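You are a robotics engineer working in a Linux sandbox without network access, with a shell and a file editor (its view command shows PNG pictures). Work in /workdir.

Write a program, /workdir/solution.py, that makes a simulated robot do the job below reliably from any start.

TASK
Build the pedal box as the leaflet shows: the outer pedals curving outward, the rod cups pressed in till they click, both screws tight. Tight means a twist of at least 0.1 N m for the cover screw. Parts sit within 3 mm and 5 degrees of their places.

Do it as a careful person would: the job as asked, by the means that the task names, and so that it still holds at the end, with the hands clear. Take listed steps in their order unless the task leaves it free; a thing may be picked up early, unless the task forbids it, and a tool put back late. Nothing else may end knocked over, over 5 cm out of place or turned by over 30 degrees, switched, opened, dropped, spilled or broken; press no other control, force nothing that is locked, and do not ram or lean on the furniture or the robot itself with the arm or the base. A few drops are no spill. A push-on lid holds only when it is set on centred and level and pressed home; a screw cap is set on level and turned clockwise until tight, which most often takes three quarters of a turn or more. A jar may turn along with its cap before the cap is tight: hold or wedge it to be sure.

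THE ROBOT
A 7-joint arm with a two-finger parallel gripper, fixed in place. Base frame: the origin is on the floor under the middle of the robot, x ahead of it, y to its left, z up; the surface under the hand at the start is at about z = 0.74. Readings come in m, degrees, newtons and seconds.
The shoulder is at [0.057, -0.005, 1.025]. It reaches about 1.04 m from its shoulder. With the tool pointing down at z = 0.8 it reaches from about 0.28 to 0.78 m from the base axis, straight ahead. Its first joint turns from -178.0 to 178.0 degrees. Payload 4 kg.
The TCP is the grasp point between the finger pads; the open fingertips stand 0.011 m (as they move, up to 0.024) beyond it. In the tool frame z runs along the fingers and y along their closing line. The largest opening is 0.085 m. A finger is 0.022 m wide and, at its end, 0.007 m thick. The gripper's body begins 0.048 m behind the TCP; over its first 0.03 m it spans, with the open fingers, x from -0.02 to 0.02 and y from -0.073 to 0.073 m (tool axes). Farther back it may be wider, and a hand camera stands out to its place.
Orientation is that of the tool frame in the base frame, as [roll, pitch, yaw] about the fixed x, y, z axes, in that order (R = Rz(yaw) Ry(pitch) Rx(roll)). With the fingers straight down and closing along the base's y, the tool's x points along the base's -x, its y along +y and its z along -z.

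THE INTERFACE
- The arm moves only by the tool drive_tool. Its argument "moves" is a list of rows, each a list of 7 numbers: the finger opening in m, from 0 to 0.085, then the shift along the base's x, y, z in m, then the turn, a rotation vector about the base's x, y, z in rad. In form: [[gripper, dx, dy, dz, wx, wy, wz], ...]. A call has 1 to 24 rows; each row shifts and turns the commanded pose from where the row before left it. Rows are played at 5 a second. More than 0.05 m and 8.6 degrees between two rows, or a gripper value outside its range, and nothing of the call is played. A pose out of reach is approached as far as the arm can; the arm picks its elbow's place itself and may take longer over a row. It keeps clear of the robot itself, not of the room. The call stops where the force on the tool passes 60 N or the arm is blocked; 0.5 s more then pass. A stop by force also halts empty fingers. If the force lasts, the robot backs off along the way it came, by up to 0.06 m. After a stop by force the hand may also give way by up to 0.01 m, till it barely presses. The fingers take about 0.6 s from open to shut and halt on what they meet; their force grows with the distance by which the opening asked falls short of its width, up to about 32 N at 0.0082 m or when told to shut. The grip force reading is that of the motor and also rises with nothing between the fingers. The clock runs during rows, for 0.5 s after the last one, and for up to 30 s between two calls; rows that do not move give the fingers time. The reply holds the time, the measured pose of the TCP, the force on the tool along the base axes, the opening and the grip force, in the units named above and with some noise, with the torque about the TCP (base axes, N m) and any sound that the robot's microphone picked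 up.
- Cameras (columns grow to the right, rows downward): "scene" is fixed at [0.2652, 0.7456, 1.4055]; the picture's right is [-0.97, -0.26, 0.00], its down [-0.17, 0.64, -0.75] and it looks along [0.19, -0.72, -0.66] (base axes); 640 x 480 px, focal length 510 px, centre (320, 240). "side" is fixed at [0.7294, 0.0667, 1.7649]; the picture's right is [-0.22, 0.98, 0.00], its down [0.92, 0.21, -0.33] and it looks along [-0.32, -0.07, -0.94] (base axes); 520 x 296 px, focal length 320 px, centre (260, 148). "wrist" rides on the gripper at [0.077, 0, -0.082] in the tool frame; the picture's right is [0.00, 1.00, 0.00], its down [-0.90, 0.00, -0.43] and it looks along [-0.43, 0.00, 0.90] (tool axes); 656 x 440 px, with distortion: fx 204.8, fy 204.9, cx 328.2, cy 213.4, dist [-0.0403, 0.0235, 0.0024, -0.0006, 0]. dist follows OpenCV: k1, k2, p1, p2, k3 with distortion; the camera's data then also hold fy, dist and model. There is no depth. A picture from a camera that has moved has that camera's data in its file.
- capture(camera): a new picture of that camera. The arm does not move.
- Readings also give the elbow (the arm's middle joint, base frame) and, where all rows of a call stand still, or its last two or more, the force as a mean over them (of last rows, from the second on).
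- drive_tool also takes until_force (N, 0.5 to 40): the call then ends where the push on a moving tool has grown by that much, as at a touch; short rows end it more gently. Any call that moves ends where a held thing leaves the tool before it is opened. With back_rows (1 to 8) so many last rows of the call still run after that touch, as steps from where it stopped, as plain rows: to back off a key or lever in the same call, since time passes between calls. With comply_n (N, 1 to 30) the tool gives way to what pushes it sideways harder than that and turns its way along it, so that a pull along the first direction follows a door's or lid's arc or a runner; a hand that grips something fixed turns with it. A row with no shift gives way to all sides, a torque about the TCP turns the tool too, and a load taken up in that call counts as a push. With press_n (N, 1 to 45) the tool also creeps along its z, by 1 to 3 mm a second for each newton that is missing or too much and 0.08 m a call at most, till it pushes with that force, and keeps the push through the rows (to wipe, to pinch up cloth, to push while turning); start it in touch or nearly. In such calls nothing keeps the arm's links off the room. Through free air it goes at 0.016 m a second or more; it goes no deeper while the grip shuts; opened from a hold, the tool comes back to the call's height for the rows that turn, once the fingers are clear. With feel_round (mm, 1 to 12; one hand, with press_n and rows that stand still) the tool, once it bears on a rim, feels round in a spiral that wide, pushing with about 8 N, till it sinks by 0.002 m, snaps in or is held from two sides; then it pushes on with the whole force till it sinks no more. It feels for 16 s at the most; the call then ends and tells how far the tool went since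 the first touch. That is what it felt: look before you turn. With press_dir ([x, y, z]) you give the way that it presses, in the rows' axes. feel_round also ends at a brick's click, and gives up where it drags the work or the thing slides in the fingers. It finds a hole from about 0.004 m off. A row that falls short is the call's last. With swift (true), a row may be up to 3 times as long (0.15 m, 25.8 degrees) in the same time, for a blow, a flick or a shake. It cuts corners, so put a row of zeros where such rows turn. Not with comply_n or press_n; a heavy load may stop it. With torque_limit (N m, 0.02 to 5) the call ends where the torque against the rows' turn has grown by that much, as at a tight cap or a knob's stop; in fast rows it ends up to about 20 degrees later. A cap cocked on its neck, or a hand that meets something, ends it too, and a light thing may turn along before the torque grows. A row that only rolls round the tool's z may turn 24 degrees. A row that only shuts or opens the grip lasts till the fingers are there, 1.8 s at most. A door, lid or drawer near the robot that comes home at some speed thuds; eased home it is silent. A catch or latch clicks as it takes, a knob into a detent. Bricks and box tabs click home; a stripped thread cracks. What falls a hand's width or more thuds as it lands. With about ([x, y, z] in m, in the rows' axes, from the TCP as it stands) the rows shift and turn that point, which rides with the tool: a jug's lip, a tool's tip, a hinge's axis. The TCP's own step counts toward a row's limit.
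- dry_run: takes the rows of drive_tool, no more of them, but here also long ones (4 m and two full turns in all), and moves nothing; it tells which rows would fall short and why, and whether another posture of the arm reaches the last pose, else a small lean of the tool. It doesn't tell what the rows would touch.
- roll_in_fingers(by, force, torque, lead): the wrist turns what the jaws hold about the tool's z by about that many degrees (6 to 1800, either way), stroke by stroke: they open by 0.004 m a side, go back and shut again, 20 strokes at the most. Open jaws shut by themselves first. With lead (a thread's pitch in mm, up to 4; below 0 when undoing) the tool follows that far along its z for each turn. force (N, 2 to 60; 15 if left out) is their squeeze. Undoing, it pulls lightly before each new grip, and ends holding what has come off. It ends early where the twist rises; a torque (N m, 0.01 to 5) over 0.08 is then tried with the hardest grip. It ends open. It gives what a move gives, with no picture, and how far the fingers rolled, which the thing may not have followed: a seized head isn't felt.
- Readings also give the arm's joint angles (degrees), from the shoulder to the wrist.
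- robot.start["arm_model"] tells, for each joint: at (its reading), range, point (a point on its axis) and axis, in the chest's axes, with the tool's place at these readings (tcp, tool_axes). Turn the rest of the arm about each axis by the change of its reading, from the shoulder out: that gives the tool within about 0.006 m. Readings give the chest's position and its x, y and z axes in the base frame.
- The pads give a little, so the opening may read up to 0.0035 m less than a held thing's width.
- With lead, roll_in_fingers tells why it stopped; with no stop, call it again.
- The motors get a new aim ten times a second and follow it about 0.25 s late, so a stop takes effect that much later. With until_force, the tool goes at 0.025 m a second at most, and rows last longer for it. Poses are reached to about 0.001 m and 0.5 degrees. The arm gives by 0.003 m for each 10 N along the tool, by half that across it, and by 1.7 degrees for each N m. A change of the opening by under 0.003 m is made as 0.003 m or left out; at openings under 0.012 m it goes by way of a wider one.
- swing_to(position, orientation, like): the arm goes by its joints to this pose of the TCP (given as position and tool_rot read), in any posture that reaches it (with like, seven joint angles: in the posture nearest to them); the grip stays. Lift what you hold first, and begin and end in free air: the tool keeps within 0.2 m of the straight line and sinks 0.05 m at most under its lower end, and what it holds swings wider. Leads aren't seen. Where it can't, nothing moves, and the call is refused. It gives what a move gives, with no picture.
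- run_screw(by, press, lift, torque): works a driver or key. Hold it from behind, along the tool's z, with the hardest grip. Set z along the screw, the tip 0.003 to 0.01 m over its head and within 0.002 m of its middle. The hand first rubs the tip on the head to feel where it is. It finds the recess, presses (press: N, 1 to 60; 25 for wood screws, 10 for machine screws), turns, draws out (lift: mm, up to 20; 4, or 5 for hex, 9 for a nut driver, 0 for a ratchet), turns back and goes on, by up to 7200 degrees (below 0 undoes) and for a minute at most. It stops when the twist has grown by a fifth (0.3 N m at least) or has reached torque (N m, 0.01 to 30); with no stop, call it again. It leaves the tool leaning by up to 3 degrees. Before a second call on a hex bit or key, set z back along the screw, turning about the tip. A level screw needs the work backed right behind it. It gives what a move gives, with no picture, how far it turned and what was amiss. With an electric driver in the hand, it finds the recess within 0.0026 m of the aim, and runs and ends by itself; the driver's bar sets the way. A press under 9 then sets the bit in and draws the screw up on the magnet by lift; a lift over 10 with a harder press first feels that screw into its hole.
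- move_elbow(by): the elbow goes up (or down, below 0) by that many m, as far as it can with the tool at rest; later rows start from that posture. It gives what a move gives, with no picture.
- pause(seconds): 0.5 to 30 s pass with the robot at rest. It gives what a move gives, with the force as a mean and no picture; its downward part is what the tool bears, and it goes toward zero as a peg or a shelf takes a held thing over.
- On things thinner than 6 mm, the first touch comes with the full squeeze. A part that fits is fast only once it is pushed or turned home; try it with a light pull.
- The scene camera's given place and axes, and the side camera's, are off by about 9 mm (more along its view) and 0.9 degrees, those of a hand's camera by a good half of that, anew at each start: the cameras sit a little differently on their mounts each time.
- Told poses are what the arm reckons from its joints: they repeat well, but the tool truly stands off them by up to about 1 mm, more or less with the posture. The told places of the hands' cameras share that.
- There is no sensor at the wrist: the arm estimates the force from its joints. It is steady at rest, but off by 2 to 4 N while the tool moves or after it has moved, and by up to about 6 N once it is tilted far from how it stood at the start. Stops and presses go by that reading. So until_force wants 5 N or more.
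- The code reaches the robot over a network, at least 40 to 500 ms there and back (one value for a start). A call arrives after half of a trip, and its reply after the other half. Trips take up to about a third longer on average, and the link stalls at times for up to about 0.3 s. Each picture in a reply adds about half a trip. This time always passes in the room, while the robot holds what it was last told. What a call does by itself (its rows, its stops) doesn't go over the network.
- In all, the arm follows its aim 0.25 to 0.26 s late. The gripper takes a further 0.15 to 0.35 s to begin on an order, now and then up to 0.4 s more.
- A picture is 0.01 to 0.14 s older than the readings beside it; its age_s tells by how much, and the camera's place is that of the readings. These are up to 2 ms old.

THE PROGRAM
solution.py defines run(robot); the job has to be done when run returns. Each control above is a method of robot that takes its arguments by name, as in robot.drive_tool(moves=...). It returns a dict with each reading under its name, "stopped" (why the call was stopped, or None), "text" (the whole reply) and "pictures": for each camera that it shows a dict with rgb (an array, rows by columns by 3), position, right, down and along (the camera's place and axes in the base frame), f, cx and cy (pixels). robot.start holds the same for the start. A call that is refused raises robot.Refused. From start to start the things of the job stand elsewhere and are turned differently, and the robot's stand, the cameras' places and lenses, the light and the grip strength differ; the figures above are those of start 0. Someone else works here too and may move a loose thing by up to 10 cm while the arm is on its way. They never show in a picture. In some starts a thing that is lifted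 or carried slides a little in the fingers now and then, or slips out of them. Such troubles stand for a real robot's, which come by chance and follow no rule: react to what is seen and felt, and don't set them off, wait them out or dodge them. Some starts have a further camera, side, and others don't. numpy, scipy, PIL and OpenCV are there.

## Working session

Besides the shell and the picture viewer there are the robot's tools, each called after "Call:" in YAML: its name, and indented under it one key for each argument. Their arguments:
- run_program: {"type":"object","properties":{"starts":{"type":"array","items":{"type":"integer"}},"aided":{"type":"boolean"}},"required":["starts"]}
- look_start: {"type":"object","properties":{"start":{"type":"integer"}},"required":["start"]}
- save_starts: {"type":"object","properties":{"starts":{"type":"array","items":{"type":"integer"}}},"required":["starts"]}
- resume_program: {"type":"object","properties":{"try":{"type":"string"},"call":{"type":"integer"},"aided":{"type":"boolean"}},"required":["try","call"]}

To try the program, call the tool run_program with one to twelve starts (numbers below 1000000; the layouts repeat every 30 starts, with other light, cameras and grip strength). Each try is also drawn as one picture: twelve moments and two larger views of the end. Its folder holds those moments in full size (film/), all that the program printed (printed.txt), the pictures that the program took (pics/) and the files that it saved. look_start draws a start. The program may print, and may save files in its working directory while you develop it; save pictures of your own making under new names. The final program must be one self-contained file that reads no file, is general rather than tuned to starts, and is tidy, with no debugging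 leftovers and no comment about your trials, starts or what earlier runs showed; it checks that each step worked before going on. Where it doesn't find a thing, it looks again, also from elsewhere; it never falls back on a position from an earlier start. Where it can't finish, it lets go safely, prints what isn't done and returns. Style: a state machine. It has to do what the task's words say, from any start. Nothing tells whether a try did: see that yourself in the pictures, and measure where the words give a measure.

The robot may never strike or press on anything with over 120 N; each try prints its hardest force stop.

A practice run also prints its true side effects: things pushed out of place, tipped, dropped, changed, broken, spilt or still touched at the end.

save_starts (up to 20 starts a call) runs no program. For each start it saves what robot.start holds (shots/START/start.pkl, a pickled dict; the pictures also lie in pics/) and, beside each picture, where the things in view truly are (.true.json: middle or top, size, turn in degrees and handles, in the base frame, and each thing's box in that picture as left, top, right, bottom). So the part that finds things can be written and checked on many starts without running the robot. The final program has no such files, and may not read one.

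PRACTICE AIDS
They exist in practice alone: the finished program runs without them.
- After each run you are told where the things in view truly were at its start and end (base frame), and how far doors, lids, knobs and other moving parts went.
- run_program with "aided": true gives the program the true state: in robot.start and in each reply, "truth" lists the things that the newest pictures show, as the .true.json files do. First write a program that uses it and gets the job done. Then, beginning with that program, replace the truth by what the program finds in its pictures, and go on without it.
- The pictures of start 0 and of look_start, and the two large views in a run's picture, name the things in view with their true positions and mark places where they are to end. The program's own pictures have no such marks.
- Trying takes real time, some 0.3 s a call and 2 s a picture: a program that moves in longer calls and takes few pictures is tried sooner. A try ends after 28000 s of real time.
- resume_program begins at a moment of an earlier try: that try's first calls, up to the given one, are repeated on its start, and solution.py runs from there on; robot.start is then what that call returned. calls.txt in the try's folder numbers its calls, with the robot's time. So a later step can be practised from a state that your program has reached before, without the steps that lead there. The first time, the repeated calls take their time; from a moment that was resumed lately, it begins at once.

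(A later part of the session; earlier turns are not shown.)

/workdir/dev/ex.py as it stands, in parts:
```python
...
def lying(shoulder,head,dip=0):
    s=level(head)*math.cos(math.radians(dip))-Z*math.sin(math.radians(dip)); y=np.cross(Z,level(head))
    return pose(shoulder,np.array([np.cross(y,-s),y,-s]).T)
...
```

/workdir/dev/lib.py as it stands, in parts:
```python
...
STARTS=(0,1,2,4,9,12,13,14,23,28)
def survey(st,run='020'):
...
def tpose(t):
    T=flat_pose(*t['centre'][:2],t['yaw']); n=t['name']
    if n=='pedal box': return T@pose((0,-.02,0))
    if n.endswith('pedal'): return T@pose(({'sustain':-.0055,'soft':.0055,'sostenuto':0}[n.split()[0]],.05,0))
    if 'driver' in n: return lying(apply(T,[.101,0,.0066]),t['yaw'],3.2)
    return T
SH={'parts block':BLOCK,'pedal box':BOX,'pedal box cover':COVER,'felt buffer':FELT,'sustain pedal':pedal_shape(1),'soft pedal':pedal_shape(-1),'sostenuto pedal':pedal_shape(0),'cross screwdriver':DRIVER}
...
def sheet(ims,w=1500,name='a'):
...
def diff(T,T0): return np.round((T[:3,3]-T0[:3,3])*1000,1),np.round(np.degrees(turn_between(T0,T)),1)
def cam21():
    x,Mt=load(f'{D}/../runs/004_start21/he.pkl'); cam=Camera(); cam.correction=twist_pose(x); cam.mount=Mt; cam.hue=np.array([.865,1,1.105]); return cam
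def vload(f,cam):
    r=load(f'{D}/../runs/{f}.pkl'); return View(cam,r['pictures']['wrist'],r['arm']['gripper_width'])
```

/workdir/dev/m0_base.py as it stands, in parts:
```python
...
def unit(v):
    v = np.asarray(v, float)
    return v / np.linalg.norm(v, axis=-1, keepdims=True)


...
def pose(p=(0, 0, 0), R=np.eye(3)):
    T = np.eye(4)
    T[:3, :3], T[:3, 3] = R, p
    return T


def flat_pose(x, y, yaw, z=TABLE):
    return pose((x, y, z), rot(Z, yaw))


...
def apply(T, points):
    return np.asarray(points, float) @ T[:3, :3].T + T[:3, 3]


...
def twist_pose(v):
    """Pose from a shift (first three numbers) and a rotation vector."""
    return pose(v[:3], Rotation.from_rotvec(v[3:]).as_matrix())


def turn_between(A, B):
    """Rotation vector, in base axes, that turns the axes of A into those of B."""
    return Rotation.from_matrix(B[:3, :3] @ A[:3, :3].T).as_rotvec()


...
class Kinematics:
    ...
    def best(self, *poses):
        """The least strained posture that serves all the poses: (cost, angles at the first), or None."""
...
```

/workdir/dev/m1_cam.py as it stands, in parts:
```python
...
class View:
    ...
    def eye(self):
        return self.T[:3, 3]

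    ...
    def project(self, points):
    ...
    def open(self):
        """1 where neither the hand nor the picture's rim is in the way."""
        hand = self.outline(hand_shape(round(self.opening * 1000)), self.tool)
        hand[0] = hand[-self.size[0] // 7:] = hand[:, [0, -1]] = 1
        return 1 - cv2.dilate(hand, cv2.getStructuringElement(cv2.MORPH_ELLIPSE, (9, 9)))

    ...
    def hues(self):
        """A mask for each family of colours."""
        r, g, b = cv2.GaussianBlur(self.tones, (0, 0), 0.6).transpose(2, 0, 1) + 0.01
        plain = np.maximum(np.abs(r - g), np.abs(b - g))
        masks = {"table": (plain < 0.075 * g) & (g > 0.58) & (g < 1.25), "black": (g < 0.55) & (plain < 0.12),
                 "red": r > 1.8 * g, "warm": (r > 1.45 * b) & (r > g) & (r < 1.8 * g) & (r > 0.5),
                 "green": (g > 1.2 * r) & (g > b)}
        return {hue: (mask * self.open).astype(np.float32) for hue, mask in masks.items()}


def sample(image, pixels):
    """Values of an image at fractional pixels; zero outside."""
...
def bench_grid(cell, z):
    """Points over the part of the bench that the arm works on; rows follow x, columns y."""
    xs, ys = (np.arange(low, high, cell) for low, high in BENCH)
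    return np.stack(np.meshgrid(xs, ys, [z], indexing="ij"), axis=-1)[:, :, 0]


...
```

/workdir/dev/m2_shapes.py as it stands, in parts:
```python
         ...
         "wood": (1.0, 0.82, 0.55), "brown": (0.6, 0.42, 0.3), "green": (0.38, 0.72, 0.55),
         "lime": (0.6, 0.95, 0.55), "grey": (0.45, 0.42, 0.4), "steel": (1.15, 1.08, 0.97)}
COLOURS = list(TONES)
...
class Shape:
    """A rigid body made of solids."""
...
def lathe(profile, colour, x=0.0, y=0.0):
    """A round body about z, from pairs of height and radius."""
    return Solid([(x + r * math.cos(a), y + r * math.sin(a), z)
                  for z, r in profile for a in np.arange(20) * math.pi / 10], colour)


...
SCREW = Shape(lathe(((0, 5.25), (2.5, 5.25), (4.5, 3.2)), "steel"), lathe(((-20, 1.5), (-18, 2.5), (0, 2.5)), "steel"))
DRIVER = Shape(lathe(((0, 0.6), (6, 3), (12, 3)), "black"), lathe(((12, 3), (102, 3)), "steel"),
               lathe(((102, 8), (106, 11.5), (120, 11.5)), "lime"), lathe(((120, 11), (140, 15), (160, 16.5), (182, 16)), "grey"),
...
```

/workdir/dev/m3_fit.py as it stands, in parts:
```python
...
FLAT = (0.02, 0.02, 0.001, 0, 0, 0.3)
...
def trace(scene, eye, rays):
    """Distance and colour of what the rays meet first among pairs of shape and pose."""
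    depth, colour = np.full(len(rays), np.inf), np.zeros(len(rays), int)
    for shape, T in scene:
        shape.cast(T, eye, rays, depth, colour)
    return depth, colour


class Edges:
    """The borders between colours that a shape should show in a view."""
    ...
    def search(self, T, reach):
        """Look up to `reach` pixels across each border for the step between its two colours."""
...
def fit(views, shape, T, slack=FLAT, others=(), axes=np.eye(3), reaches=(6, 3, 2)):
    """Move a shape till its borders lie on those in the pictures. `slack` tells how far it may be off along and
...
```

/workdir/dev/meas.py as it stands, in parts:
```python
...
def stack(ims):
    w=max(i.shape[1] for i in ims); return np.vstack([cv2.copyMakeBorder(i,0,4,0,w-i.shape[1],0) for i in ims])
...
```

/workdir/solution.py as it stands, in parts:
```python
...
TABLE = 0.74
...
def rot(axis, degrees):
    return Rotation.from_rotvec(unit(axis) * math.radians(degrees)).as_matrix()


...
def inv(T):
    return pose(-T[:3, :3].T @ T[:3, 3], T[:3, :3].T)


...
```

View /workdir/tmp/a.png

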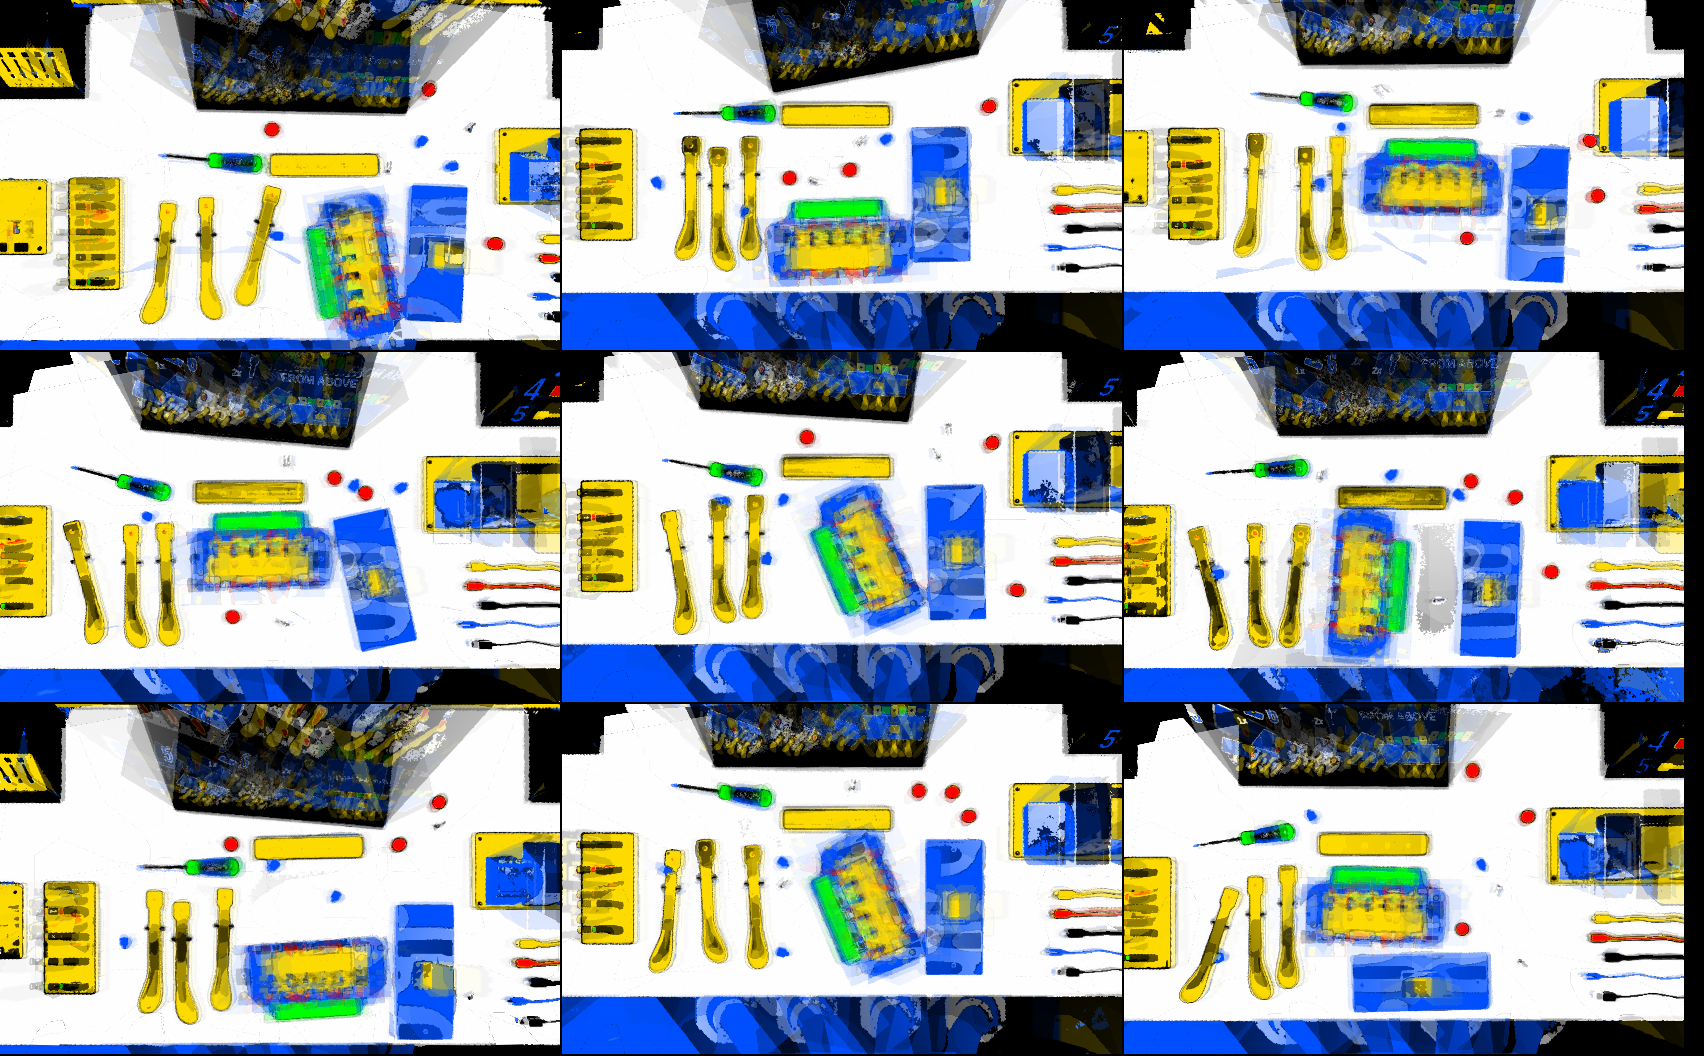

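```bash
cd /workdir/dev && cat > m4_map.py <<'E'


# ---------------------------------------------------------------- finding things on the bench

FAMILY = {"table": "table", "black": "black", "grey": "black", "red": "red", "gold": "warm", "wood": "warm",
          "brown": "warm", "green": "green", "lime": "green", "steel": None}
LAYERS = np.array([0.004, 0.014, 0.022, 0.055])


@lru_cache(maxsize=None)
def top_marks(shape, rest):
    """Places, as seen from above, where a resting shape and the table round it show each family of colours."""
    T, step = twist_pose(rest), 0.002
    corners = apply(T, shape.corners)
    axes = (np.arange(low, high, step) for low, high in zip(corners.min(axis=0) - 0.012, corners.max(axis=0) + 0.012))
    grid = np.stack(np.meshgrid(next(axes), next(axes), [0.0], indexing="ij"), axis=-1)[:, :, 0]
    depth, colour = (v.reshape(grid.shape[:2]) for v in trace([(shape, T)], 50 * Z, unit(grid.reshape(-1, 3) - 50 * Z)))
    family = np.array([str(FAMILY[name]) for name in COLOURS])[colour]
    layer = np.abs(np.maximum(50 - depth, 0)[..., None] - LAYERS).argmin(axis=-1)
    rim = ndimage.distance_transform_edt(np.isinf(depth)) * step
    marks = []
    for name, k in itertools.product(sorted(set(FAMILY.values()) - {None}), range(len(LAYERS))):
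        places = grid[ndimage.binary_erosion((family == name) & (layer == k)) & (rim < 0.008)][:, :2]
        if len(places) > 25:
            marks.append((name, k, places[np.random.default_rng(0).permutation(len(places))[:70]]))
    return marks


class Survey:
    """Many views of the bench, laid over each other."""
    CELL = 0.002

    def __init__(self, views):
        self.views = views
        self.origin = bench_grid(self.CELL, TABLE)[0, 0, :2]
        self.layers = [self.shares(bench_grid(self.CELL, TABLE + z)) for z in LAYERS]

    def shares(self, points):
        """For each family of colours, the share of the views that see it at the points."""
        sums = 1e-6
        for view in self.views:
            rays = points - view.eye
            steep = (rays[..., 2] ** 2 / (rays ** 2).sum(axis=-1)).astype(np.float32)
            pixels = view.project(points)
            sums = sums + np.array([sample(mask, pixels) for mask in view.hues.values()]) * steep
        shares = dict(zip(self.views[0].hues, sums))
        return {name: value / (shares["lit"] + 0.05) for name, value in shares.items()}

    def guesses(self, shape, anchor, count, rest=(0, 0, 0, 0, 0, 0)):
        """Poses on the table at which a shape matches best. `anchor` is the family that its search starts from."""
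        marks = top_marks(shape, rest)
        _, k, places = max((mark for mark in marks if mark[0] == anchor), key=lambda mark: mark[1])
        pivot = places[np.linalg.norm(places - places.mean(axis=0), axis=1).argmin()]
        cells = np.argwhere(self.layers[k][anchor][::2, ::2] > 0.5) * 2
        yaws = np.arange(0, 360, 4)
        scores = np.zeros((len(yaws), len(cells)))
        for name, k, places in marks:
            padded = np.pad(self.layers[k][name], 160)
            for row, yaw in zip(scores, yaws):
                offsets = ((places - pivot) @ rot(Z, yaw)[:2, :2].T / self.CELL).round().astype(int)
                strides = (padded.shape[1], 1)
                row += padded.ravel()[((cells + 160) @ strides)[:, None] + offsets @ strides].mean(axis=1) / len(marks)
        found = []
        while len(found) < count and scores.size and scores.max() > 0.45:
            i, j = np.unravel_index(scores.argmax(), scores.shape)
            found.append((scores[i, j], flat_pose(*(self.origin + cells[j] * self.CELL), yaws[i]) @ pose((*-pivot, 0))
                          @ twist_pose(rest)))
            scores[:, np.linalg.norm(cells - cells[j], axis=1) * self.CELL < 0.045] = 0
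        return found
E
python - <<'E'
s=open('m1_cam.py').read()
s=s.replace('''"green": (g > 1.2 * r) & (g > b)}''','''"green": (g > 1.2 * r) & (g > b), "lit": (g < 1.25) | (r > 1.45 * b)}''')
open('m1_cam.py','w').write(s)
E
cat > t.py <<'E'
from lib import *
R=lying((0,0,.0066),0,3.2); REST=(*R[:3,3],*Rotation.from_matrix(R[:3,:3]).as_rotvec())
for st in STARTS[int(sys.argv[1]):int(sys.argv[2])]:
    s,cam,V,truth=survey(st); cam.correction=np.eye(4)
    t0=time.time(); S=Survey(V); t1=time.time()
    tt={t['name']:tpose(t) for t in truth}
    print(st,round(t1-t0,1))
    for n,a in (('pedal box','green'),('pedal box cover','warm'),('parts block','warm'),('cross screwdriver','green'),('sustain pedal','warm'),('sostenuto pedal','warm'),('soft pedal','warm')):
        t0=time.time(); g=S.guesses(SH[n],a,3,*([REST] if 'driver' in n else []))
        print('  ',n[:12],round(time.time()-t0,1),[(round(sc,2),int(1000*np.linalg.norm(T[:2,3]-tt[n][:2,3])),int(np.degrees(np.linalg.norm(turn_between(T,tt[n]))))) for sc,T in g])
E
python t.py 0 10 | sed 's/np.float64//g'
```

```text
0 1.1
   pedal box 0.1 [((0.59), 14, 2), ((0.51), 47, 9), ((0.5), 43, 1)]
   pedal box co 0.4 [((0.74), 8, 169), ((0.52), 166, 81), ((0.51), 271, 153)]
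   parts block 0.2 [((0.77), 37, 178), ((0.74), 12, 178), ((0.72), 583, 90)]
   cross screwd 0.0 [((0.59), 8, 1), ((0.56), 397, 109), ((0.56), 302, 167)]
   sustain peda 0.2 [((0.71), 3, 2), ((0.71), 119, 14), ((0.7), 84, 6)]
   sostenuto pe 0.2 [((0.73), 160, 168), ((0.72), 239, 172), ((0.72), 82, 176)]
   soft pedal 0.2 [((0.72), 106, 172), ((0.72), 209, 8), ((0.71), 86, 8)]
1 1.2
   pedal box 0.1 [((0.59), 6, 0), ((0.5), 36, 12), ((0.49), 27, 11)]
   pedal box co 0.2 [((0.73), 4, 3), ((0.5), 317, 167), ((0.49), 163, 173)]
   parts block 0.1 [((0.8), 25, 178), ((0.77), 44, 1), ((0.76), 467, 85)]
   cross screwd 0.0 [((0.68), 0, 2), ((0.61), 302, 166), ((0.53), 374, 54)]
   sustain peda 0.1 [((0.79), 82, 178), ((0.75), 6, 2), ((0.72), 189, 178)]
   sostenuto pe 0.1 [((0.78), 151, 178), ((0.77), 130, 178), ((0.75), 259, 178)]
   soft pedal 0.1 [((0.77), 8, 1), ((0.76), 127, 178), ((0.75), 100, 178)]
2 1.2
   pedal box 0.1 [((0.68), 1, 0), ((0.59), 57, 0), ((0.54), 41, 3)]
   pedal box co 0.2 [((0.72), 5, 178), ((0.54), 295, 2), ((0.52), 284, 146)]
   parts block 0.1 [((0.77), 42, 178), ((0.74), 26, 1), ((0.72), 568, 94)]
   cross screwd 0.0 [((0.6), 266, 43), ((0.58), 308, 172), ((0.57), 22, 7)]
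   sustain peda 0.1 [((0.71), 13, 2), ((0.7), 121, 174), ((0.7), 101, 178)]
   sostenuto pe 0.1 [((0.73), 124, 178), ((0.72), 184, 178), ((0.71), 87, 178)]
   soft pedal 0.1 [((0.72), 145, 179), ((0.72), 7, 3), ((0.71), 169, 5)]
4 1.1
   pedal box 0.1 [((0.66), 0, 1), ((0.58), 52, 1), ((0.5), 38, 8)]
   pedal box co 0.3 [((0.69), 5, 0), ((0.53), 143, 36), ((0.52), 269, 176)]
   parts block 0.1 [((0.75), 38, 178), ((0.75), 31, 1), ((0.74), 454, 85)]
   cross screwd 0.0 [((0.64), 6, 1), ((0.62), 304, 177), ((0.58), 261, 48)]
   sustain peda 0.2 [((0.72), 69, 2), ((0.71), 99, 166), ((0.71), 9, 2)]
   sostenuto pe 0.2 [((0.73), 3, 0), ((0.73), 165, 168), ((0.72), 66, 3)]
   soft pedal 0.2 [((0.72), 137, 162), ((0.71), 5, 1), ((0.7), 172, 12)]
9 1.1
   pedal box 0.1 [((0.61), 12, 4), ((0.52), 23, 8), ((0.49), 52, 7)]
   pedal box co 0.2 [((0.74), 5, 2), ((0.52), 137, 66), ((0.52), 223, 105)]
   parts block 0.1 [((0.78), 40, 178), ((0.76), 24, 1), ((0.73), 454, 85)]
   cross screwd 0.0 [((0.6), 667, 169), ((0.58), 11, 0), ((0.57), 352, 87)]
   sustain peda 0.1 [((0.74), 83, 9), ((0.73), 79, 1), ((0.69), 321, 90)]
   sostenuto pe 0.1 [((0.76), 181, 168), ((0.76), 10, 0), ((0.7), 155, 7)]
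   soft pedal 0.1 [((0.74), 10, 1), ((0.74), 167, 12), ((0.73), 165, 167)]
12 1.1
   pedal box 0.1 [((0.64), 5, 0), ((0.54), 46, 3), ((0.54), 74, 0)]
   pedal box co 0.3 [((0.74), 2, 178), ((0.55), 291, 178), ((0.52), 292, 102)]
   parts block 0.1 [((0.8), 36, 178), ((0.78), 41, 1), ((0.74), 483, 85)]
   cross screwd 0.0 [((0.66), 303, 179), ((0.66), 3, 1), ((0.55), 287, 61)]
   sustain peda 0.1 [((0.71), 190, 178), ((0.7), 6, 2), ((0.7), 82, 6)]
   sostenuto pe 0.1 [((0.74), 276, 5), ((0.73), 191, 92), ((0.73), 117, 175)]
   soft pedal 0.2 [((0.72), 127, 162), ((0.71), 353, 75), ((0.71), 88, 167)]
13 1.2
   pedal box 0.1 [((0.62), 4, 1), ((0.52), 51, 2), ((0.51), 45, 2)]
   pedal box co 0.3 [((0.72), 3, 180), ((0.57), 304, 156), ((0.52), 146, 148)]
   parts block 0.2 [((0.74), 41, 179), ((0.72), 24, 2), ((0.68), 72, 6)]
   cross screwd 0.0 [((0.53), 208, 41), ((0.52), 10, 2), ((0.52), 309, 178)]
   sustain peda 0.2 [((0.69), 270, 89), ((0.64), 84, 1), ((0.63), 183, 178)]
   sostenuto pe 0.2 [((0.69), 271, 87), ((0.68), 3, 0), ((0.65), 81, 4)]
   soft pedal 0.2 [((0.67), 141, 1), ((0.67), 388, 90), ((0.67), 295, 94)]
14 1.2
   pedal box 0.1 [((0.6), 13, 0), ((0.51), 53, 0), ((0.49), 51, 4)]
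   pedal box co 0.2 [((0.74), 4, 0), ((0.53), 231, 100), ((0.52), 135, 64)]
   parts block 0.1 [((0.78), 276, 89), ((0.77), 314, 82), ((0.77), 409, 77)]
   cross screwd 0.0 [((0.67), 22, 6), ((0.65), 299, 169), ((0.58), 682, 162)]
   sustain peda 0.1 [((0.79), 95, 0), ((0.78), 130, 171), ((0.77), 20, 2)]
   sostenuto pe 0.1 [((0.8), 9, 0), ((0.79), 201, 171), ((0.79), 96, 2)]
   soft pedal 0.1 [((0.8), 9, 0), ((0.79), 168, 7), ((0.77), 196, 169)]
23 1.0
   pedal box 0.1 [((0.66), 3, 0), ((0.54), 55, 3), ((0.51), 65, 0)]
   pedal box co 0.3 [((0.81), 3, 179), ((0.53), 122, 126), ((0.52), 439, 87)]
   parts block 0.1 [((0.78), 34, 1), ((0.77), 38, 178), ((0.74), 454, 85)]
   cross screwd 0.0 [((0.63), 304, 179), ((0.61), 14, 5), ((0.57), 620, 137)]
   sustain peda 0.2 [((0.73), 9, 2), ((0.72), 142, 158), ((0.72), 232, 89)]
   sostenuto pe 0.2 [((0.74), 57, 1), ((0.73), 125, 22), ((0.71), 247, 1)]
   soft pedal 0.2 [((0.72), 99, 163), ((0.71), 390, 71), ((0.7), 82, 21)]
28 1.1
   pedal box 0.1 [((0.65), 2, 2), ((0.56), 53, 2), ((0.51), 51, 1)]
   pedal box co 0.2 [((0.64), 18, 167), ((0.56), 320, 12), ((0.53), 151, 18)]
   parts block 0.1 [((0.72), 453, 85), ((0.72), 268, 178), ((0.71), 426, 90)]
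   cross screwd 0.0 [((0.57), 252, 32), ((0.57), 18, 5), ((0.56), 618, 141)]
   sustain peda 0.1 [((0.71), 179, 85), ((0.68), 9, 2), ((0.67), 176, 178)]
   sostenuto pe 0.1 [((0.72), 16, 1), ((0.7), 89, 178), ((0.67), 191, 88)]
   soft pedal 0.1 [((0.73), 232, 91), ((0.7), 312, 92), ((0.67), 80, 0)]
```

```bash
cd /workdir/dev && python - <<'E'
s=open('m4_map.py').read()
a=s.index('@lru_cache'); b=s.index('class Survey')
s=s[:a]+'''@lru_cache(maxsize=None)
def top_marks(shape, rest):
    """For each patch of colour that a resting shape shows from above: its family, layer, places in it and round it."""
    T, step = twist_pose(rest), 0.002
    corners = apply(T, shape.corners)
    axes = (np.arange(low, high, step) for low, high in zip(corners.min(axis=0) - 0.012, corners.max(axis=0) + 0.012))
    grid = np.stack(np.meshgrid(next(axes), next(axes), [0.0], indexing="ij"), axis=-1)[:, :, 0]
    depth, colour = (v.reshape(grid.shape[:2]) for v in trace([(shape, T)], 50 * Z, unit(grid.reshape(-1, 3) - 50 * Z)))
    family = np.array([FAMILY.get(name, "") for name in COLOURS])[colour]
    layer = np.abs(np.maximum(50 - depth, 0)[..., None] - LAYERS).argmin(axis=-1)
    marks = []
    for name, k in itertools.product(sorted(set(FAMILY.values())), range(len(LAYERS))):
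        patch = (family == name) & (layer == k)
        inner = ndimage.binary_erosion(patch)
        outer = ndimage.binary_dilation(patch, iterations=4) & ~ndimage.binary_dilation(family == name)
        if inner.sum() > 40:
            marks.append((name, k, *(np.random.default_rng(0).permutation(grid[m][:, :2])[:150] for m in (inner, outer))))
    return marks


'''+s[b:]
s=s.replace('''FAMILY = {"table": "table", "black": "black", "grey": "black", "red": "red", "gold": "warm", "wood": "warm",
          "brown": "warm", "green": "green", "lime": "green", "steel": None}''','''FAMILY = {"black": "black", "grey": "black", "red": "red", "gold": "warm", "wood": "warm", "brown": "warm",
          "green": "green", "lime": "green"}''')
s=s.replace("_, k, places = max(","_, k, places, _ = max(")
a=s.index("        for name, k, places in marks:"); b=s.index("        found = []")
s=s[:a]+'''        for name, k, inner, outer in marks:
            padded = np.pad(self.layers[k][name], 160)
            strides = (padded.shape[1], 1)
            for (row, yaw), (places, sign) in itertools.product(zip(scores, yaws), ((inner, 1), (outer, -1))):
                offsets = ((places - pivot) @ rot(Z, yaw)[:2, :2].T / self.CELL).round().astype(int)
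                row += sign * padded.ravel()[((cells + 160) @ strides)[:, None] + offsets @ strides].mean(axis=1) / len(marks)
'''+s[b:]
s=s.replace("> 0.45:","> 0.2:").replace("np.arange(0, 360, 4)","np.arange(0, 360, 3)")
open('m4_map.py','w').write(s)
E
python t.py 0 10 | sed 's/np.float64//g' | tr -d '()'
```

```text
0 1.3
   pedal box 0.3 []
   pedal box co 1.7 [0.58, 3, 177, 0.28, 455, 144, 0.27, 506, 24]
   parts block 0.7 [0.66, 8, 179, 0.56, 205, 98, 0.52, 639, 93]
   cross screwd 0.1 [0.4, 303, 169, 0.35, 404, 112, 0.33, 15, 4]
   sustain peda 0.6 [0.63, 3, 0, 0.56, 122, 18, 0.5, 85, 6]
   sostenuto pe 0.6 [0.59, 2, 0, 0.57, 122, 17, 0.52, 204, 8]
   soft pedal 0.5 [0.57, 200, 6, 0.53, 110, 171, 0.53, 5, 0]
1 1.4
   pedal box 0.2 []
   pedal box co 1.1 [0.49, 2, 5, 0.27, 344, 87, 0.26, 296, 24]
   parts block 0.4 [0.79, 4, 179, 0.64, 45, 179, 0.61, 57, 0]
   cross screwd 0.1 [0.52, 4, 0, 0.51, 303, 174, 0.3, 313, 33]
   sustain peda 0.4 [0.73, 5, 0, 0.64, 61, 3, 0.6, 63, 3]
   sostenuto pe 0.4 [0.68, 121, 3, 0.67, 71, 2, 0.61, 5, 0]
   soft pedal 0.4 [0.7, 8, 0, 0.63, 122, 177, 0.59, 148, 177]
2 1.3
   pedal box 0.2 []
   pedal box co 1.0 [0.52, 4, 179, 0.26, 415, 21, 0.25, 289, 163]
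   parts block 0.4 [0.71, 7, 179, 0.55, 55, 179, 0.55, 161, 0]
   cross screwd 0.1 [0.37, 308, 177, 0.36, 11, 3, 0.35, 627, 146]
   sustain peda 0.5 [0.67, 6, 0, 0.6, 70, 3, 0.52, 103, 9]
   sostenuto pe 0.4 [0.62, 60, 0, 0.61, 1, 0, 0.55, 164, 6]
   soft pedal 0.4 [0.6, 1, 0, 0.59, 111, 2, 0.58, 169, 2]
4 1.4
   pedal box 0.3 []
   pedal box co 1.3 [0.47, 5, 3, 0.26, 329, 86, 0.23, 319, 33]
   parts block 0.4 [0.72, 6, 179, 0.57, 51, 179, 0.53, 51, 0]
   cross screwd 0.1 [0.46, 7, 0, 0.46, 304, 177, 0.34, 275, 53]
   sustain peda 0.5 [0.63, 72, 0, 0.62, 5, 0, 0.59, 105, 11]
   sostenuto pe 0.5 [0.63, 6, 0, 0.6, 172, 10, 0.59, 66, 0]
   soft pedal 0.5 [0.68, 3, 0, 0.56, 174, 11, 0.53, 105, 15]
9 1.2
   pedal box 0.2 []
   pedal box co 0.9 [0.54, 3, 179, 0.26, 427, 78, 0.24, 412, 5]
   parts block 0.3 [0.73, 9, 179, 0.58, 57, 179, 0.56, 45, 0]
   cross screwd 0.1 [0.37, 335, 82, 0.35, 13, 2, 0.31, 310, 175]
   sustain peda 0.3 [0.58, 7, 0, 0.56, 80, 5, 0.56, 80, 6]
   sostenuto pe 0.3 [0.59, 157, 10, 0.58, 7, 1, 0.55, 69, 4]
   soft pedal 0.3 [0.63, 11, 2, 0.62, 165, 11, 0.55, 86, 179]
12 1.1
   pedal box 0.2 []
   pedal box co 1.0 [0.59, 1, 179, 0.28, 305, 179, 0.27, 347, 91]
   parts block 0.4 [0.82, 2, 179, 0.64, 49, 177, 0.62, 53, 0]
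   cross screwd 0.1 [0.45, 303, 177, 0.44, 7, 3, 0.33, 542, 57]
   sustain peda 0.4 [0.66, 83, 9, 0.6, 3, 0, 0.56, 806, 90]
   sostenuto pe 0.4 [0.6, 2, 0, 0.59, 88, 6, 0.58, 186, 158]
   soft pedal 0.5 [0.59, 1, 0, 0.55, 186, 21, 0.53, 873, 102]
13 1.1
   pedal box 0.2 []
   pedal box co 1.5 [0.53, 1, 180, 0.26, 456, 27, 0.26, 305, 174]
   parts block 0.5 [0.66, 1, 178, 0.57, 225, 178, 0.54, 461, 176]
   cross screwd 0.1 [0.33, 219, 30, 0.31, 611, 144, 0.29, 305, 159]
   sustain peda 0.5 [0.52, 91, 3, 0.52, 363, 90, 0.52, 808, 93]
   sostenuto pe 0.4 [0.58, 9, 1, 0.53, 734, 87, 0.49, 281, 85]
   soft pedal 0.4 [0.58, 767, 89, 0.54, 729, 89, 0.53, 140, 0]
14 1.1
   pedal box 0.2 []
   pedal box co 0.9 [0.51, 1, 180, 0.25, 363, 24, 0.24, 778, 177]
   parts block 0.3 [0.79, 4, 179, 0.65, 53, 0, 0.64, 401, 77]
   cross screwd 0.1 [0.5, 304, 174, 0.49, 12, 3, 0.31, 316, 84]
   sustain peda 0.3 [0.76, 4, 0, 0.73, 92, 0, 0.65, 70, 12]
   sostenuto pe 0.3 [0.77, 5, 0, 0.69, 97, 2, 0.66, 164, 9]
   soft pedal 0.4 [0.72, 3, 0, 0.68, 165, 8, 0.62, 108, 169]
23 1.1
   pedal box 0.2 []
   pedal box co 1.1 [0.63, 1, 178, 0.25, 463, 88, 0.25, 447, 89]
   parts block 0.5 [0.75, 3, 179, 0.59, 51, 179, 0.55, 51, 0]
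   cross screwd 0.1 [0.47, 11, 2, 0.45, 308, 177, 0.36, 209, 24]
   sustain peda 0.4 [0.68, 6, 0, 0.63, 69, 3, 0.59, 66, 21]
   sostenuto pe 0.4 [0.65, 3, 0, 0.65, 138, 21, 0.64, 64, 2]
   soft pedal 0.4 [0.67, 7, 0, 0.58, 95, 161, 0.56, 144, 22]
28 1.1
   pedal box 0.2 []
   pedal box co 0.7 [0.31, 9, 0, 0.27, 360, 94, 0.21, 763, 92]
   parts block 0.3 [0.56, 10, 0, 0.52, 182, 0, 0.5, 266, 174]
   cross screwd 0.1 [0.39, 10, 0, 0.39, 309, 177, 0.31, 629, 147]
   sustain peda 0.3 [0.62, 179, 84, 0.58, 5, 0, 0.51, 238, 86]
   sostenuto pe 0.3 [0.62, 8, 0, 0.55, 171, 87, 0.52, 270, 3]
   soft pedal 0.3 [0.59, 251, 91, 0.55, 7, 1, 0.51, 282, 91]/workdir/dev/m4_map.py:63: RuntimeWarning: Mean of empty slice.
  row += sign * padded.ravel()[((cells + 160) @ strides)[:, None] + offsets @ strides].mean(axis=1) / len(marks)
numpy/_core/_methods.py:136: RuntimeWarning: invalid value encountered in divide
  ret = um.true_divide(
```

```bash
cd /workdir/dev && ls ../runs/015_start21/*.pkl ../runs/004_start21/oth* | xargs -n1 basename | tr '\n' ' '; cat > t.py <<'E'
from lib import *
ims=[]
for st in (9,13,23,4):
    s,cam,V,truth=survey(st)
    t=[t for t in truth if 'driver' in t['name']][0]; T=tpose(t); print(t)
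    T=flat_pose(*t['centre'][:2],t['yaw'],0)
    xs=np.arange(-.115,.115,.00025); ys=np.arange(-.025,.025,.00025)
    g=np.stack(np.meshgrid(xs,ys,[0]),-1)[:,:,0]; g[...,2]=.7466+(.101-g[...,0])*math.sin(math.radians(3.2))
    g=apply(T,g)
    v=min(V,key=lambda v:np.linalg.norm((v.eye-T[:3,3])[:2]))
    print(apply(inv(T),v.eye))
    ims.append(sample(v.rgb,v.project(g))[:,:,::-1])
cam=cam21()
T=flat_pose(.6553,.412,90,0)
for f in ('015_start21/d0','015_start21/g0'):
    v=vload(f,cam); print(apply(inv(T),v.eye))
    g=np.stack(np.meshgrid(xs,ys,[0]),-1)[:,:,0]; g[...,2]=.7466+(.101-g[...,0])*math.sin(math.radians(3.2)); g=apply(T,g)
    ims.append(sample(v.rgb,v.project(g))[:,:,::-1])
ims=[np.ascontiguousarray(i) for i in ims]
for im in ims:
    for k in range(0,210,10):
        x=int((.101-k/1000+.115)/.00025); cv2.line(im,(x,0),(x,12),(0,0,255)); cv2.putText(im,str(k),(x-10,24),0,.35,(0,0,255))
    for k in (-15,-10,-5,0,5,10,15): cv2.line(im,(0,100+k*4),(15,100+k*4),(0,0,255))
sheet(ims,w=930)
E
python t.py
```

```text
oth0.pkl oth1.pkl oth2.pkl oth3.pkl oth4.pkl oth5.pkl oth6.pkl oth7.pkl oth8.pkl d0.pkl d1.pkl d2.pkl g0.pkl g1.pkl g2.pkl g3.pkl g4.pkl {'name': 'cross screwdriver', 'centre': [0.705, 0.381, 0.755], 'size': [0.204, 0.034, 0.031], 'yaw': 79.0, 'tilt': 0, 'foot_top_z': [0.74, 0.771], 'handles': [[0.694, 0.325, 0.755]]}
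[0.0747 0.0581 1.0338]
{'name': 'cross screwdriver', 'centre': [0.612, 0.305, 0.755], 'size': [0.204, 0.034, 0.031], 'yaw': 90.0, 'tilt': 0, 'foot_top_z': [0.74, 0.771], 'handles': [[0.612, 0.249, 0.755]]}
[-0.0619 -0.0887  1.039 ]
{'name': 'cross screwdriver', 'centre': [0.669, 0.443, 0.755], 'size': [0.204, 0.034, 0.031], 'yaw': 99.0, 'tilt': 0, 'foot_top_z': [0.74, 0.771], 'handles': [[0.678, 0.387, 0.755]]}
[0.0221 0.0062 1.0261]
{'name': 'cross screwdriver', 'centre': [0.683, 0.441, 0.755], 'size': [0.204, 0.034, 0.031], 'yaw': 75.0, 'tilt': 0, 'foot_top_z': [0.74, 0.771], 'handles': [[0.668, 0.387, 0.755]]}
[0.0134 0.0312 1.025 ]
[-0.1816  0.0714  1.0213]
[-0.0824  0.0006  0.8633]
```

View /workdir/tmp/a.png

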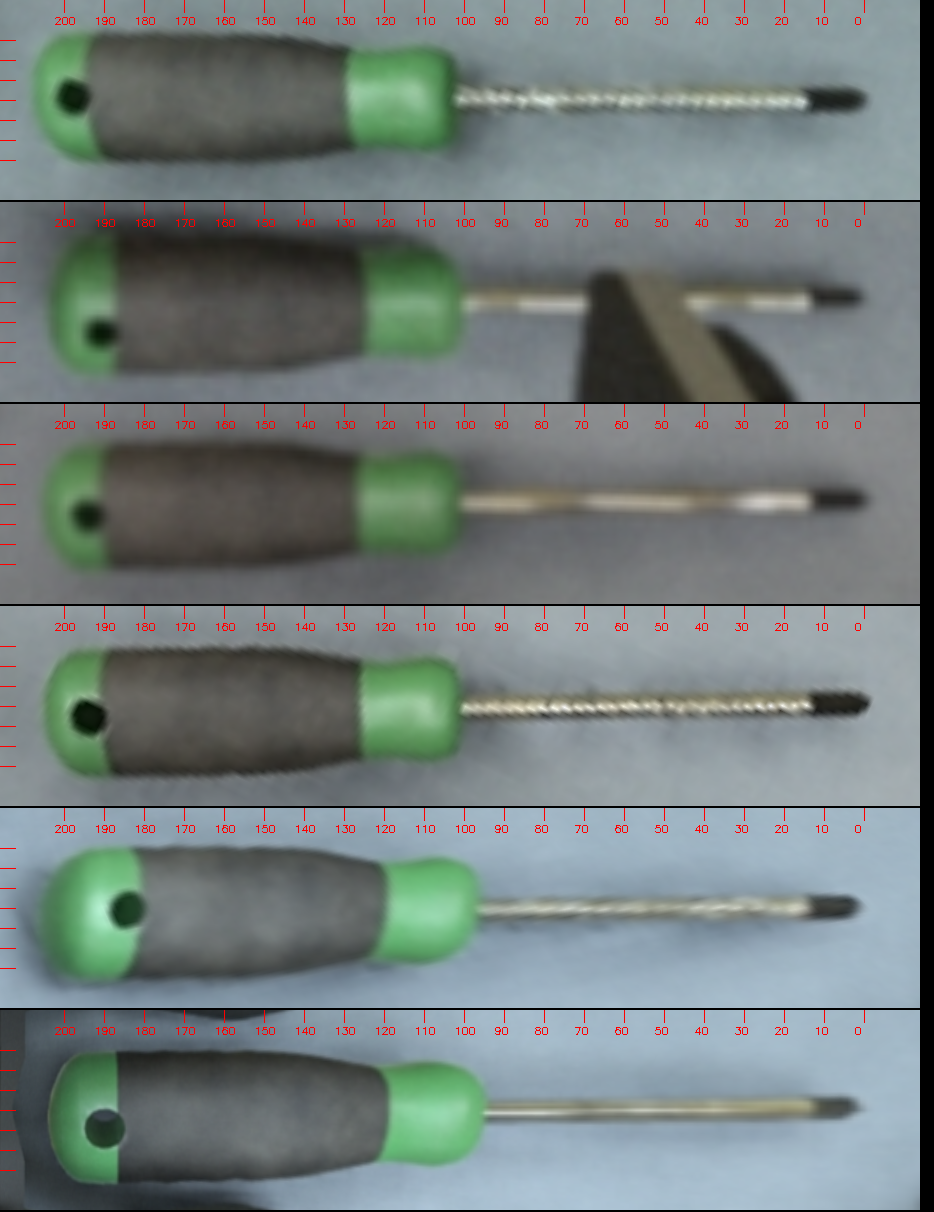

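```bash
cd /workdir/dev && python - <<'E'
s=open('m2_shapes.py').read()
i=s.index('DRIVER = ')
s=s[:i]+'''DRIVER = Shape(lathe(((0, 0.8), (4, 2.6), (13, 2.6)), "black"), lathe(((13, 2.6), (101, 2.6)), "steel"),
               lathe(((100.5, 7), (103, 11.3), (110, 13), (126, 12.3)), "lime"),
               lathe(((126, 12.3), (140, 15), (155, 16), (188, 16)), "grey"),
               lathe(((188, 16), (195, 15), (201, 11), (204, 4)), "lime"))
'''
s=s.replace('"lime": (0.6, 0.95, 0.55), "grey": (0.45, 0.42, 0.4)','"lime": (0.6, 0.95, 0.5), "grey": (0.52, 0.48, 0.44)')
open('m2_shapes.py','w').write(s)
s=open('m4_map.py').read()
s=s.replace("if inner.sum() > 40:","if min(inner.sum(), outer.sum()) > 40:")
open('m4_map.py','w').write(s)
s=open('m3_fit.py').read()
s+='''

def calibrate(camera, views, scene):
    """Find the error of the camera's mount, along with the places of shapes that are known to rest on the table."""
    poses = [T for _, T in scene]
    for reach in (5, 3, 2):
        sights = [(k, edges) for k, (shape, _) in enumerate(scene) for view in nearest(views, poses[k], 8)
                  if len((edges := Edges(view, shape, poses[k], [(s, T) for (s, _), T in zip(scene, poses) if s is not shape])).points)]
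        for k, edges in sights:
            edges.search(poses[k], reach)
        correction = camera.correction

        def misses(x):
            camera.correction = correction @ twist_pose(x[:6])
            moved = [flat_pose(*v[:2], 0, 0) @ T @ pose(R=T[:3, :3].T @ rot(Z, 57 * v[2]) @ T[:3, :3])
                     for T, v in zip(poses, x[6:].reshape(-1, 3))]
            return moved, np.concatenate([edges.misses(apply(moved[k], edges.points))[edges.found] for k, edges in sights] + [x * 30])

        best = optimize.least_squares(lambda x: misses(x)[1], np.zeros(6 + 3 * len(scene)), loss="cauchy",
                                      f_scale=reach / 5, x_scale=0.001, max_nfev=8)
        poses, rest = misses(best.x)
    return np.median(np.abs(rest))


def nearest(views, T, count):
    """The views that show a place largest."""
    place = T[:3, 3]
    showing = [view for view in views if sample(view.open, view.project(place[None]))[0]]
    return sorted(showing, key=lambda view: np.linalg.norm(view.eye - place))[:count]
'''
open('m3_fit.py','w').write(s)
E
cat > t.py <<'E'
from lib import *
R=lying((0,0,.0066),0,3.2); REST=(*R[:3,3],*Rotation.from_matrix(R[:3,:3]).as_rotvec())
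for st in STARTS[int(sys.argv[1]):int(sys.argv[2])]:
    s,cam,V,truth=survey(st); old=cam.correction; cam.correction=np.eye(4)
    S=Survey(V)
    tt={t['name']:tpose(t) for t in truth}
    scene=[]; t0=time.time()
    for n,a in (('pedal box','green'),('pedal box cover','warm'),('parts block','warm')):
        sc,T=S.guesses(SH[n],a,1)[0]
        T,sup=fit(nearest(V,T,8),SH[n],T,FLAT,reaches=(8,4))
        scene.append((SH[n],T))
    t1=time.time()
    r=calibrate(cam,V,scene)
    print(st,round(t1-t0,1),round(time.time()-t1,1),round(r,2),diff(cam.correction,np.eye(4)),diff(cam.correction,old))
    out=[]
    for n in SH:
        if 'felt' in n: continue
        T,sup=fit(nearest(V,tt[n],8),SH[n],tt[n],FLAT); out.append(f"{n[-5:]} {diff(T,tt[n])[0].tolist()} {sup:.2f}")
    print('    ',' | '.join(out))
E
python t.py 0 10 | sed 's/np.float64//g;s/array//g' | tr -d '()'
```

```text
0 3.1 1.3 0.46 [2.2, 2.7, 0.7], [-0.3,  0.1,  0.2] [0.2, 0.3, 0.1], [ 0., -0., -0.]
     block [0.1, 2.4, 3.7] 0.78 | l box [0.0, -0.3, 1.3] 0.62 | cover [0.2, -0.1, -0.1] 0.78 | pedal [-0.7, -0.1, -0.1] 0.81 | pedal [-0.8, 0.3, -0.0] 0.82 | pedal [-0.9, -0.2, 0.1] 0.80 | river [1.1, 0.1, -0.2] 0.77
1 1.8 1.6 0.38 [ 0.5, -3.4, -1.5], [0.1, 0.5, 0. ] [-0.2, -0.9,  0.4], [-0.1, -0. ,  0.1]
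     block [-2.3, 3.1, 4.3] 0.78 | l box [0.3, 0.6, 1.2] 0.62 | cover [-0.1, 0.6, -0.2] 0.80 | pedal [-2.3, 0.4, 0.5] 0.79 | pedal [-2.4, 0.5, 0.6] 0.79 | pedal [-2.3, 1.0, 0.3] 0.76 | river [1.3, 1.2, -0.4] 0.80
2 1.5 1.0 0.58 [-1.5,  1.7,  0.5], [-0.2, -0.2, -0.6] [-1.2,  0.2, -1.1], [-0.2,  0.3,  0.1]
     block [-1.5, -0.4, 0.9] 0.71 | l box [0.5, 0.1, -0.8] 0.60 | cover [1.2, -0.6, -1.3] 0.75 | pedal [-1.6, -0.1, -1.7] 0.71 | pedal [0.1, 0.1, -0.9] 0.78 | pedal [-1.7, 0.4, -1.5] 0.76 | river [2.7, -0.4, -3.1] 0.69
4 2.2 1.7 0.53 [-2. ,  3.9,  3.9], [-0.3,  0.1, -0.6] [ 0.1,  0.9, -0.4], [ 0.1,  0. , -0. ]
     block [-1.6, 1.2, 3.6] 0.76 | l box [-0.1, -0.3, 2.1] 0.68 | cover [-0.4, -0.2, 0.2] 0.86 | pedal [-2.2, -0.2, 0.2] 0.86 | pedal [-1.4, 0.6, -0.3] 0.81 | pedal [-1.5, 0.0, 0.5] 0.73 | river [1.0, 0.2, -0.3] 0.74
9 1.7 1.5 0.54 [-1.8, -2.2, -1.5], [-0. , -0.3, -0. ] [ 3.3, -0.1,  4. ], [ 0.1, -0.1,  0. ]
     block [-1.8, -0.7, -1.7] 0.63 | l box [0.1, -4.1, -2.5] 0.46 | cover [0.9, -3.3, -4.1] 0.73 | pedal [-2.3, -3.8, -4.0] 0.58 | pedal [-1.4, -3.7, -4.3] 0.67 | pedal [-1.7, -2.6, -4.3] 0.61 | river [0.6, -3.3, -3.5] 0.72
12 2.1 1.7 0.58 [1.4, 0.1, 0.6], [-0.2,  0.2, -0.3] [-0.8,  2.3, -3.9], [0. , 0.2, 0. ]
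     block [-2.5, 0.9, 5.4] 0.68 | l box [-0.4, 1.2, 5.2] 0.61 | cover [0.4, 1.0, 3.9] 0.81 | pedal [-2.1, 0.3, 4.4] 0.80 | pedal [-1.8, 1.2, 4.2] 0.81 | pedal [-1.8, 0.8, 4.0] 0.77 | river [-0.9, 0.5, 2.9] 0.72
13 2.3 1.1 0.48 [-2.7, -2.5, -0. ], [-0. ,  0.5,  0.1] [ 0.4, -2.6, 10.7], [0.2, 0.1, 0. ]
     block [1.6, -2.8, -8.2] 0.41 | l box [0.2, -1.4, -9.7] 0.46 | cover [0.4, -1.3, -10.9] 0.66 | pedal [-0.6, -1.5, -10.6] 0.56 | pedal [-0.7, -0.4, -10.9] 0.57 | pedal [-1.5, -0.3, 2.9] 0.36 | river [3.7, -1.1, -11.9] 0.56
14 1.6 1.5 0.55 [0.1, 1.4, 1.2], [ 0.6,  0.3, -0.1] [-1.9,  1.5, -5.5], [-0.2,  0.2, -0. ]
     block [0.7, 2.3, 2.5] 0.67 | l box [-0.6, -0.1, 6.7] 0.46 | cover [-0.7, 0.4, 5.8] 0.80 | pedal [-2.8, -0.4, 5.0] 0.78 | pedal [-2.3, 0.4, 5.4] 0.83 | pedal [-2.6, -0.4, 5.4] 0.73 | river [-0.2, -0.2, 4.3] 0.65
23 2.1 1.4 0.5 [-3.8,  1.1,  0.9], [-0.5,  0.4, -0.4] [-0.1,  0.6, -1.6], [-0.,  0., -0.]
     block [2.1, -0.2, 1.1] 0.59 | l box [0.3, 0.8, 2.6] 0.59 | cover [-0.3, 0.1, 1.0] 0.82 | pedal [-2.0, -0.4, 0.9] 0.76 | pedal [-2.4, 0.1, 1.1] 0.77 | pedal [-1.9, -0.1, 0.9] 0.67 | river [0.4, 0.4, -0.1] 0.80
28 1.5 1.0 0.61 [-1.9, -0.9, -0.8], [-0.3, -0.3, -0.1] [ 1. , -2.2,  0.6], [0.2, 0.3, 0.2]
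     block [1.7, -2.2, -0.3] 0.38 | l box [2.8, -3.1, -0.6] 0.43 | cover [1.9, -3.4, -0.7] 0.61 | pedal [1.6, -3.3, -2.4] 0.67 | pedal [1.6, -1.3, -3.3] 0.75 | pedal [2.0, -4.1, -1.2] 0.52 | river [2.3, -2.2, -1.3] 0.59
```

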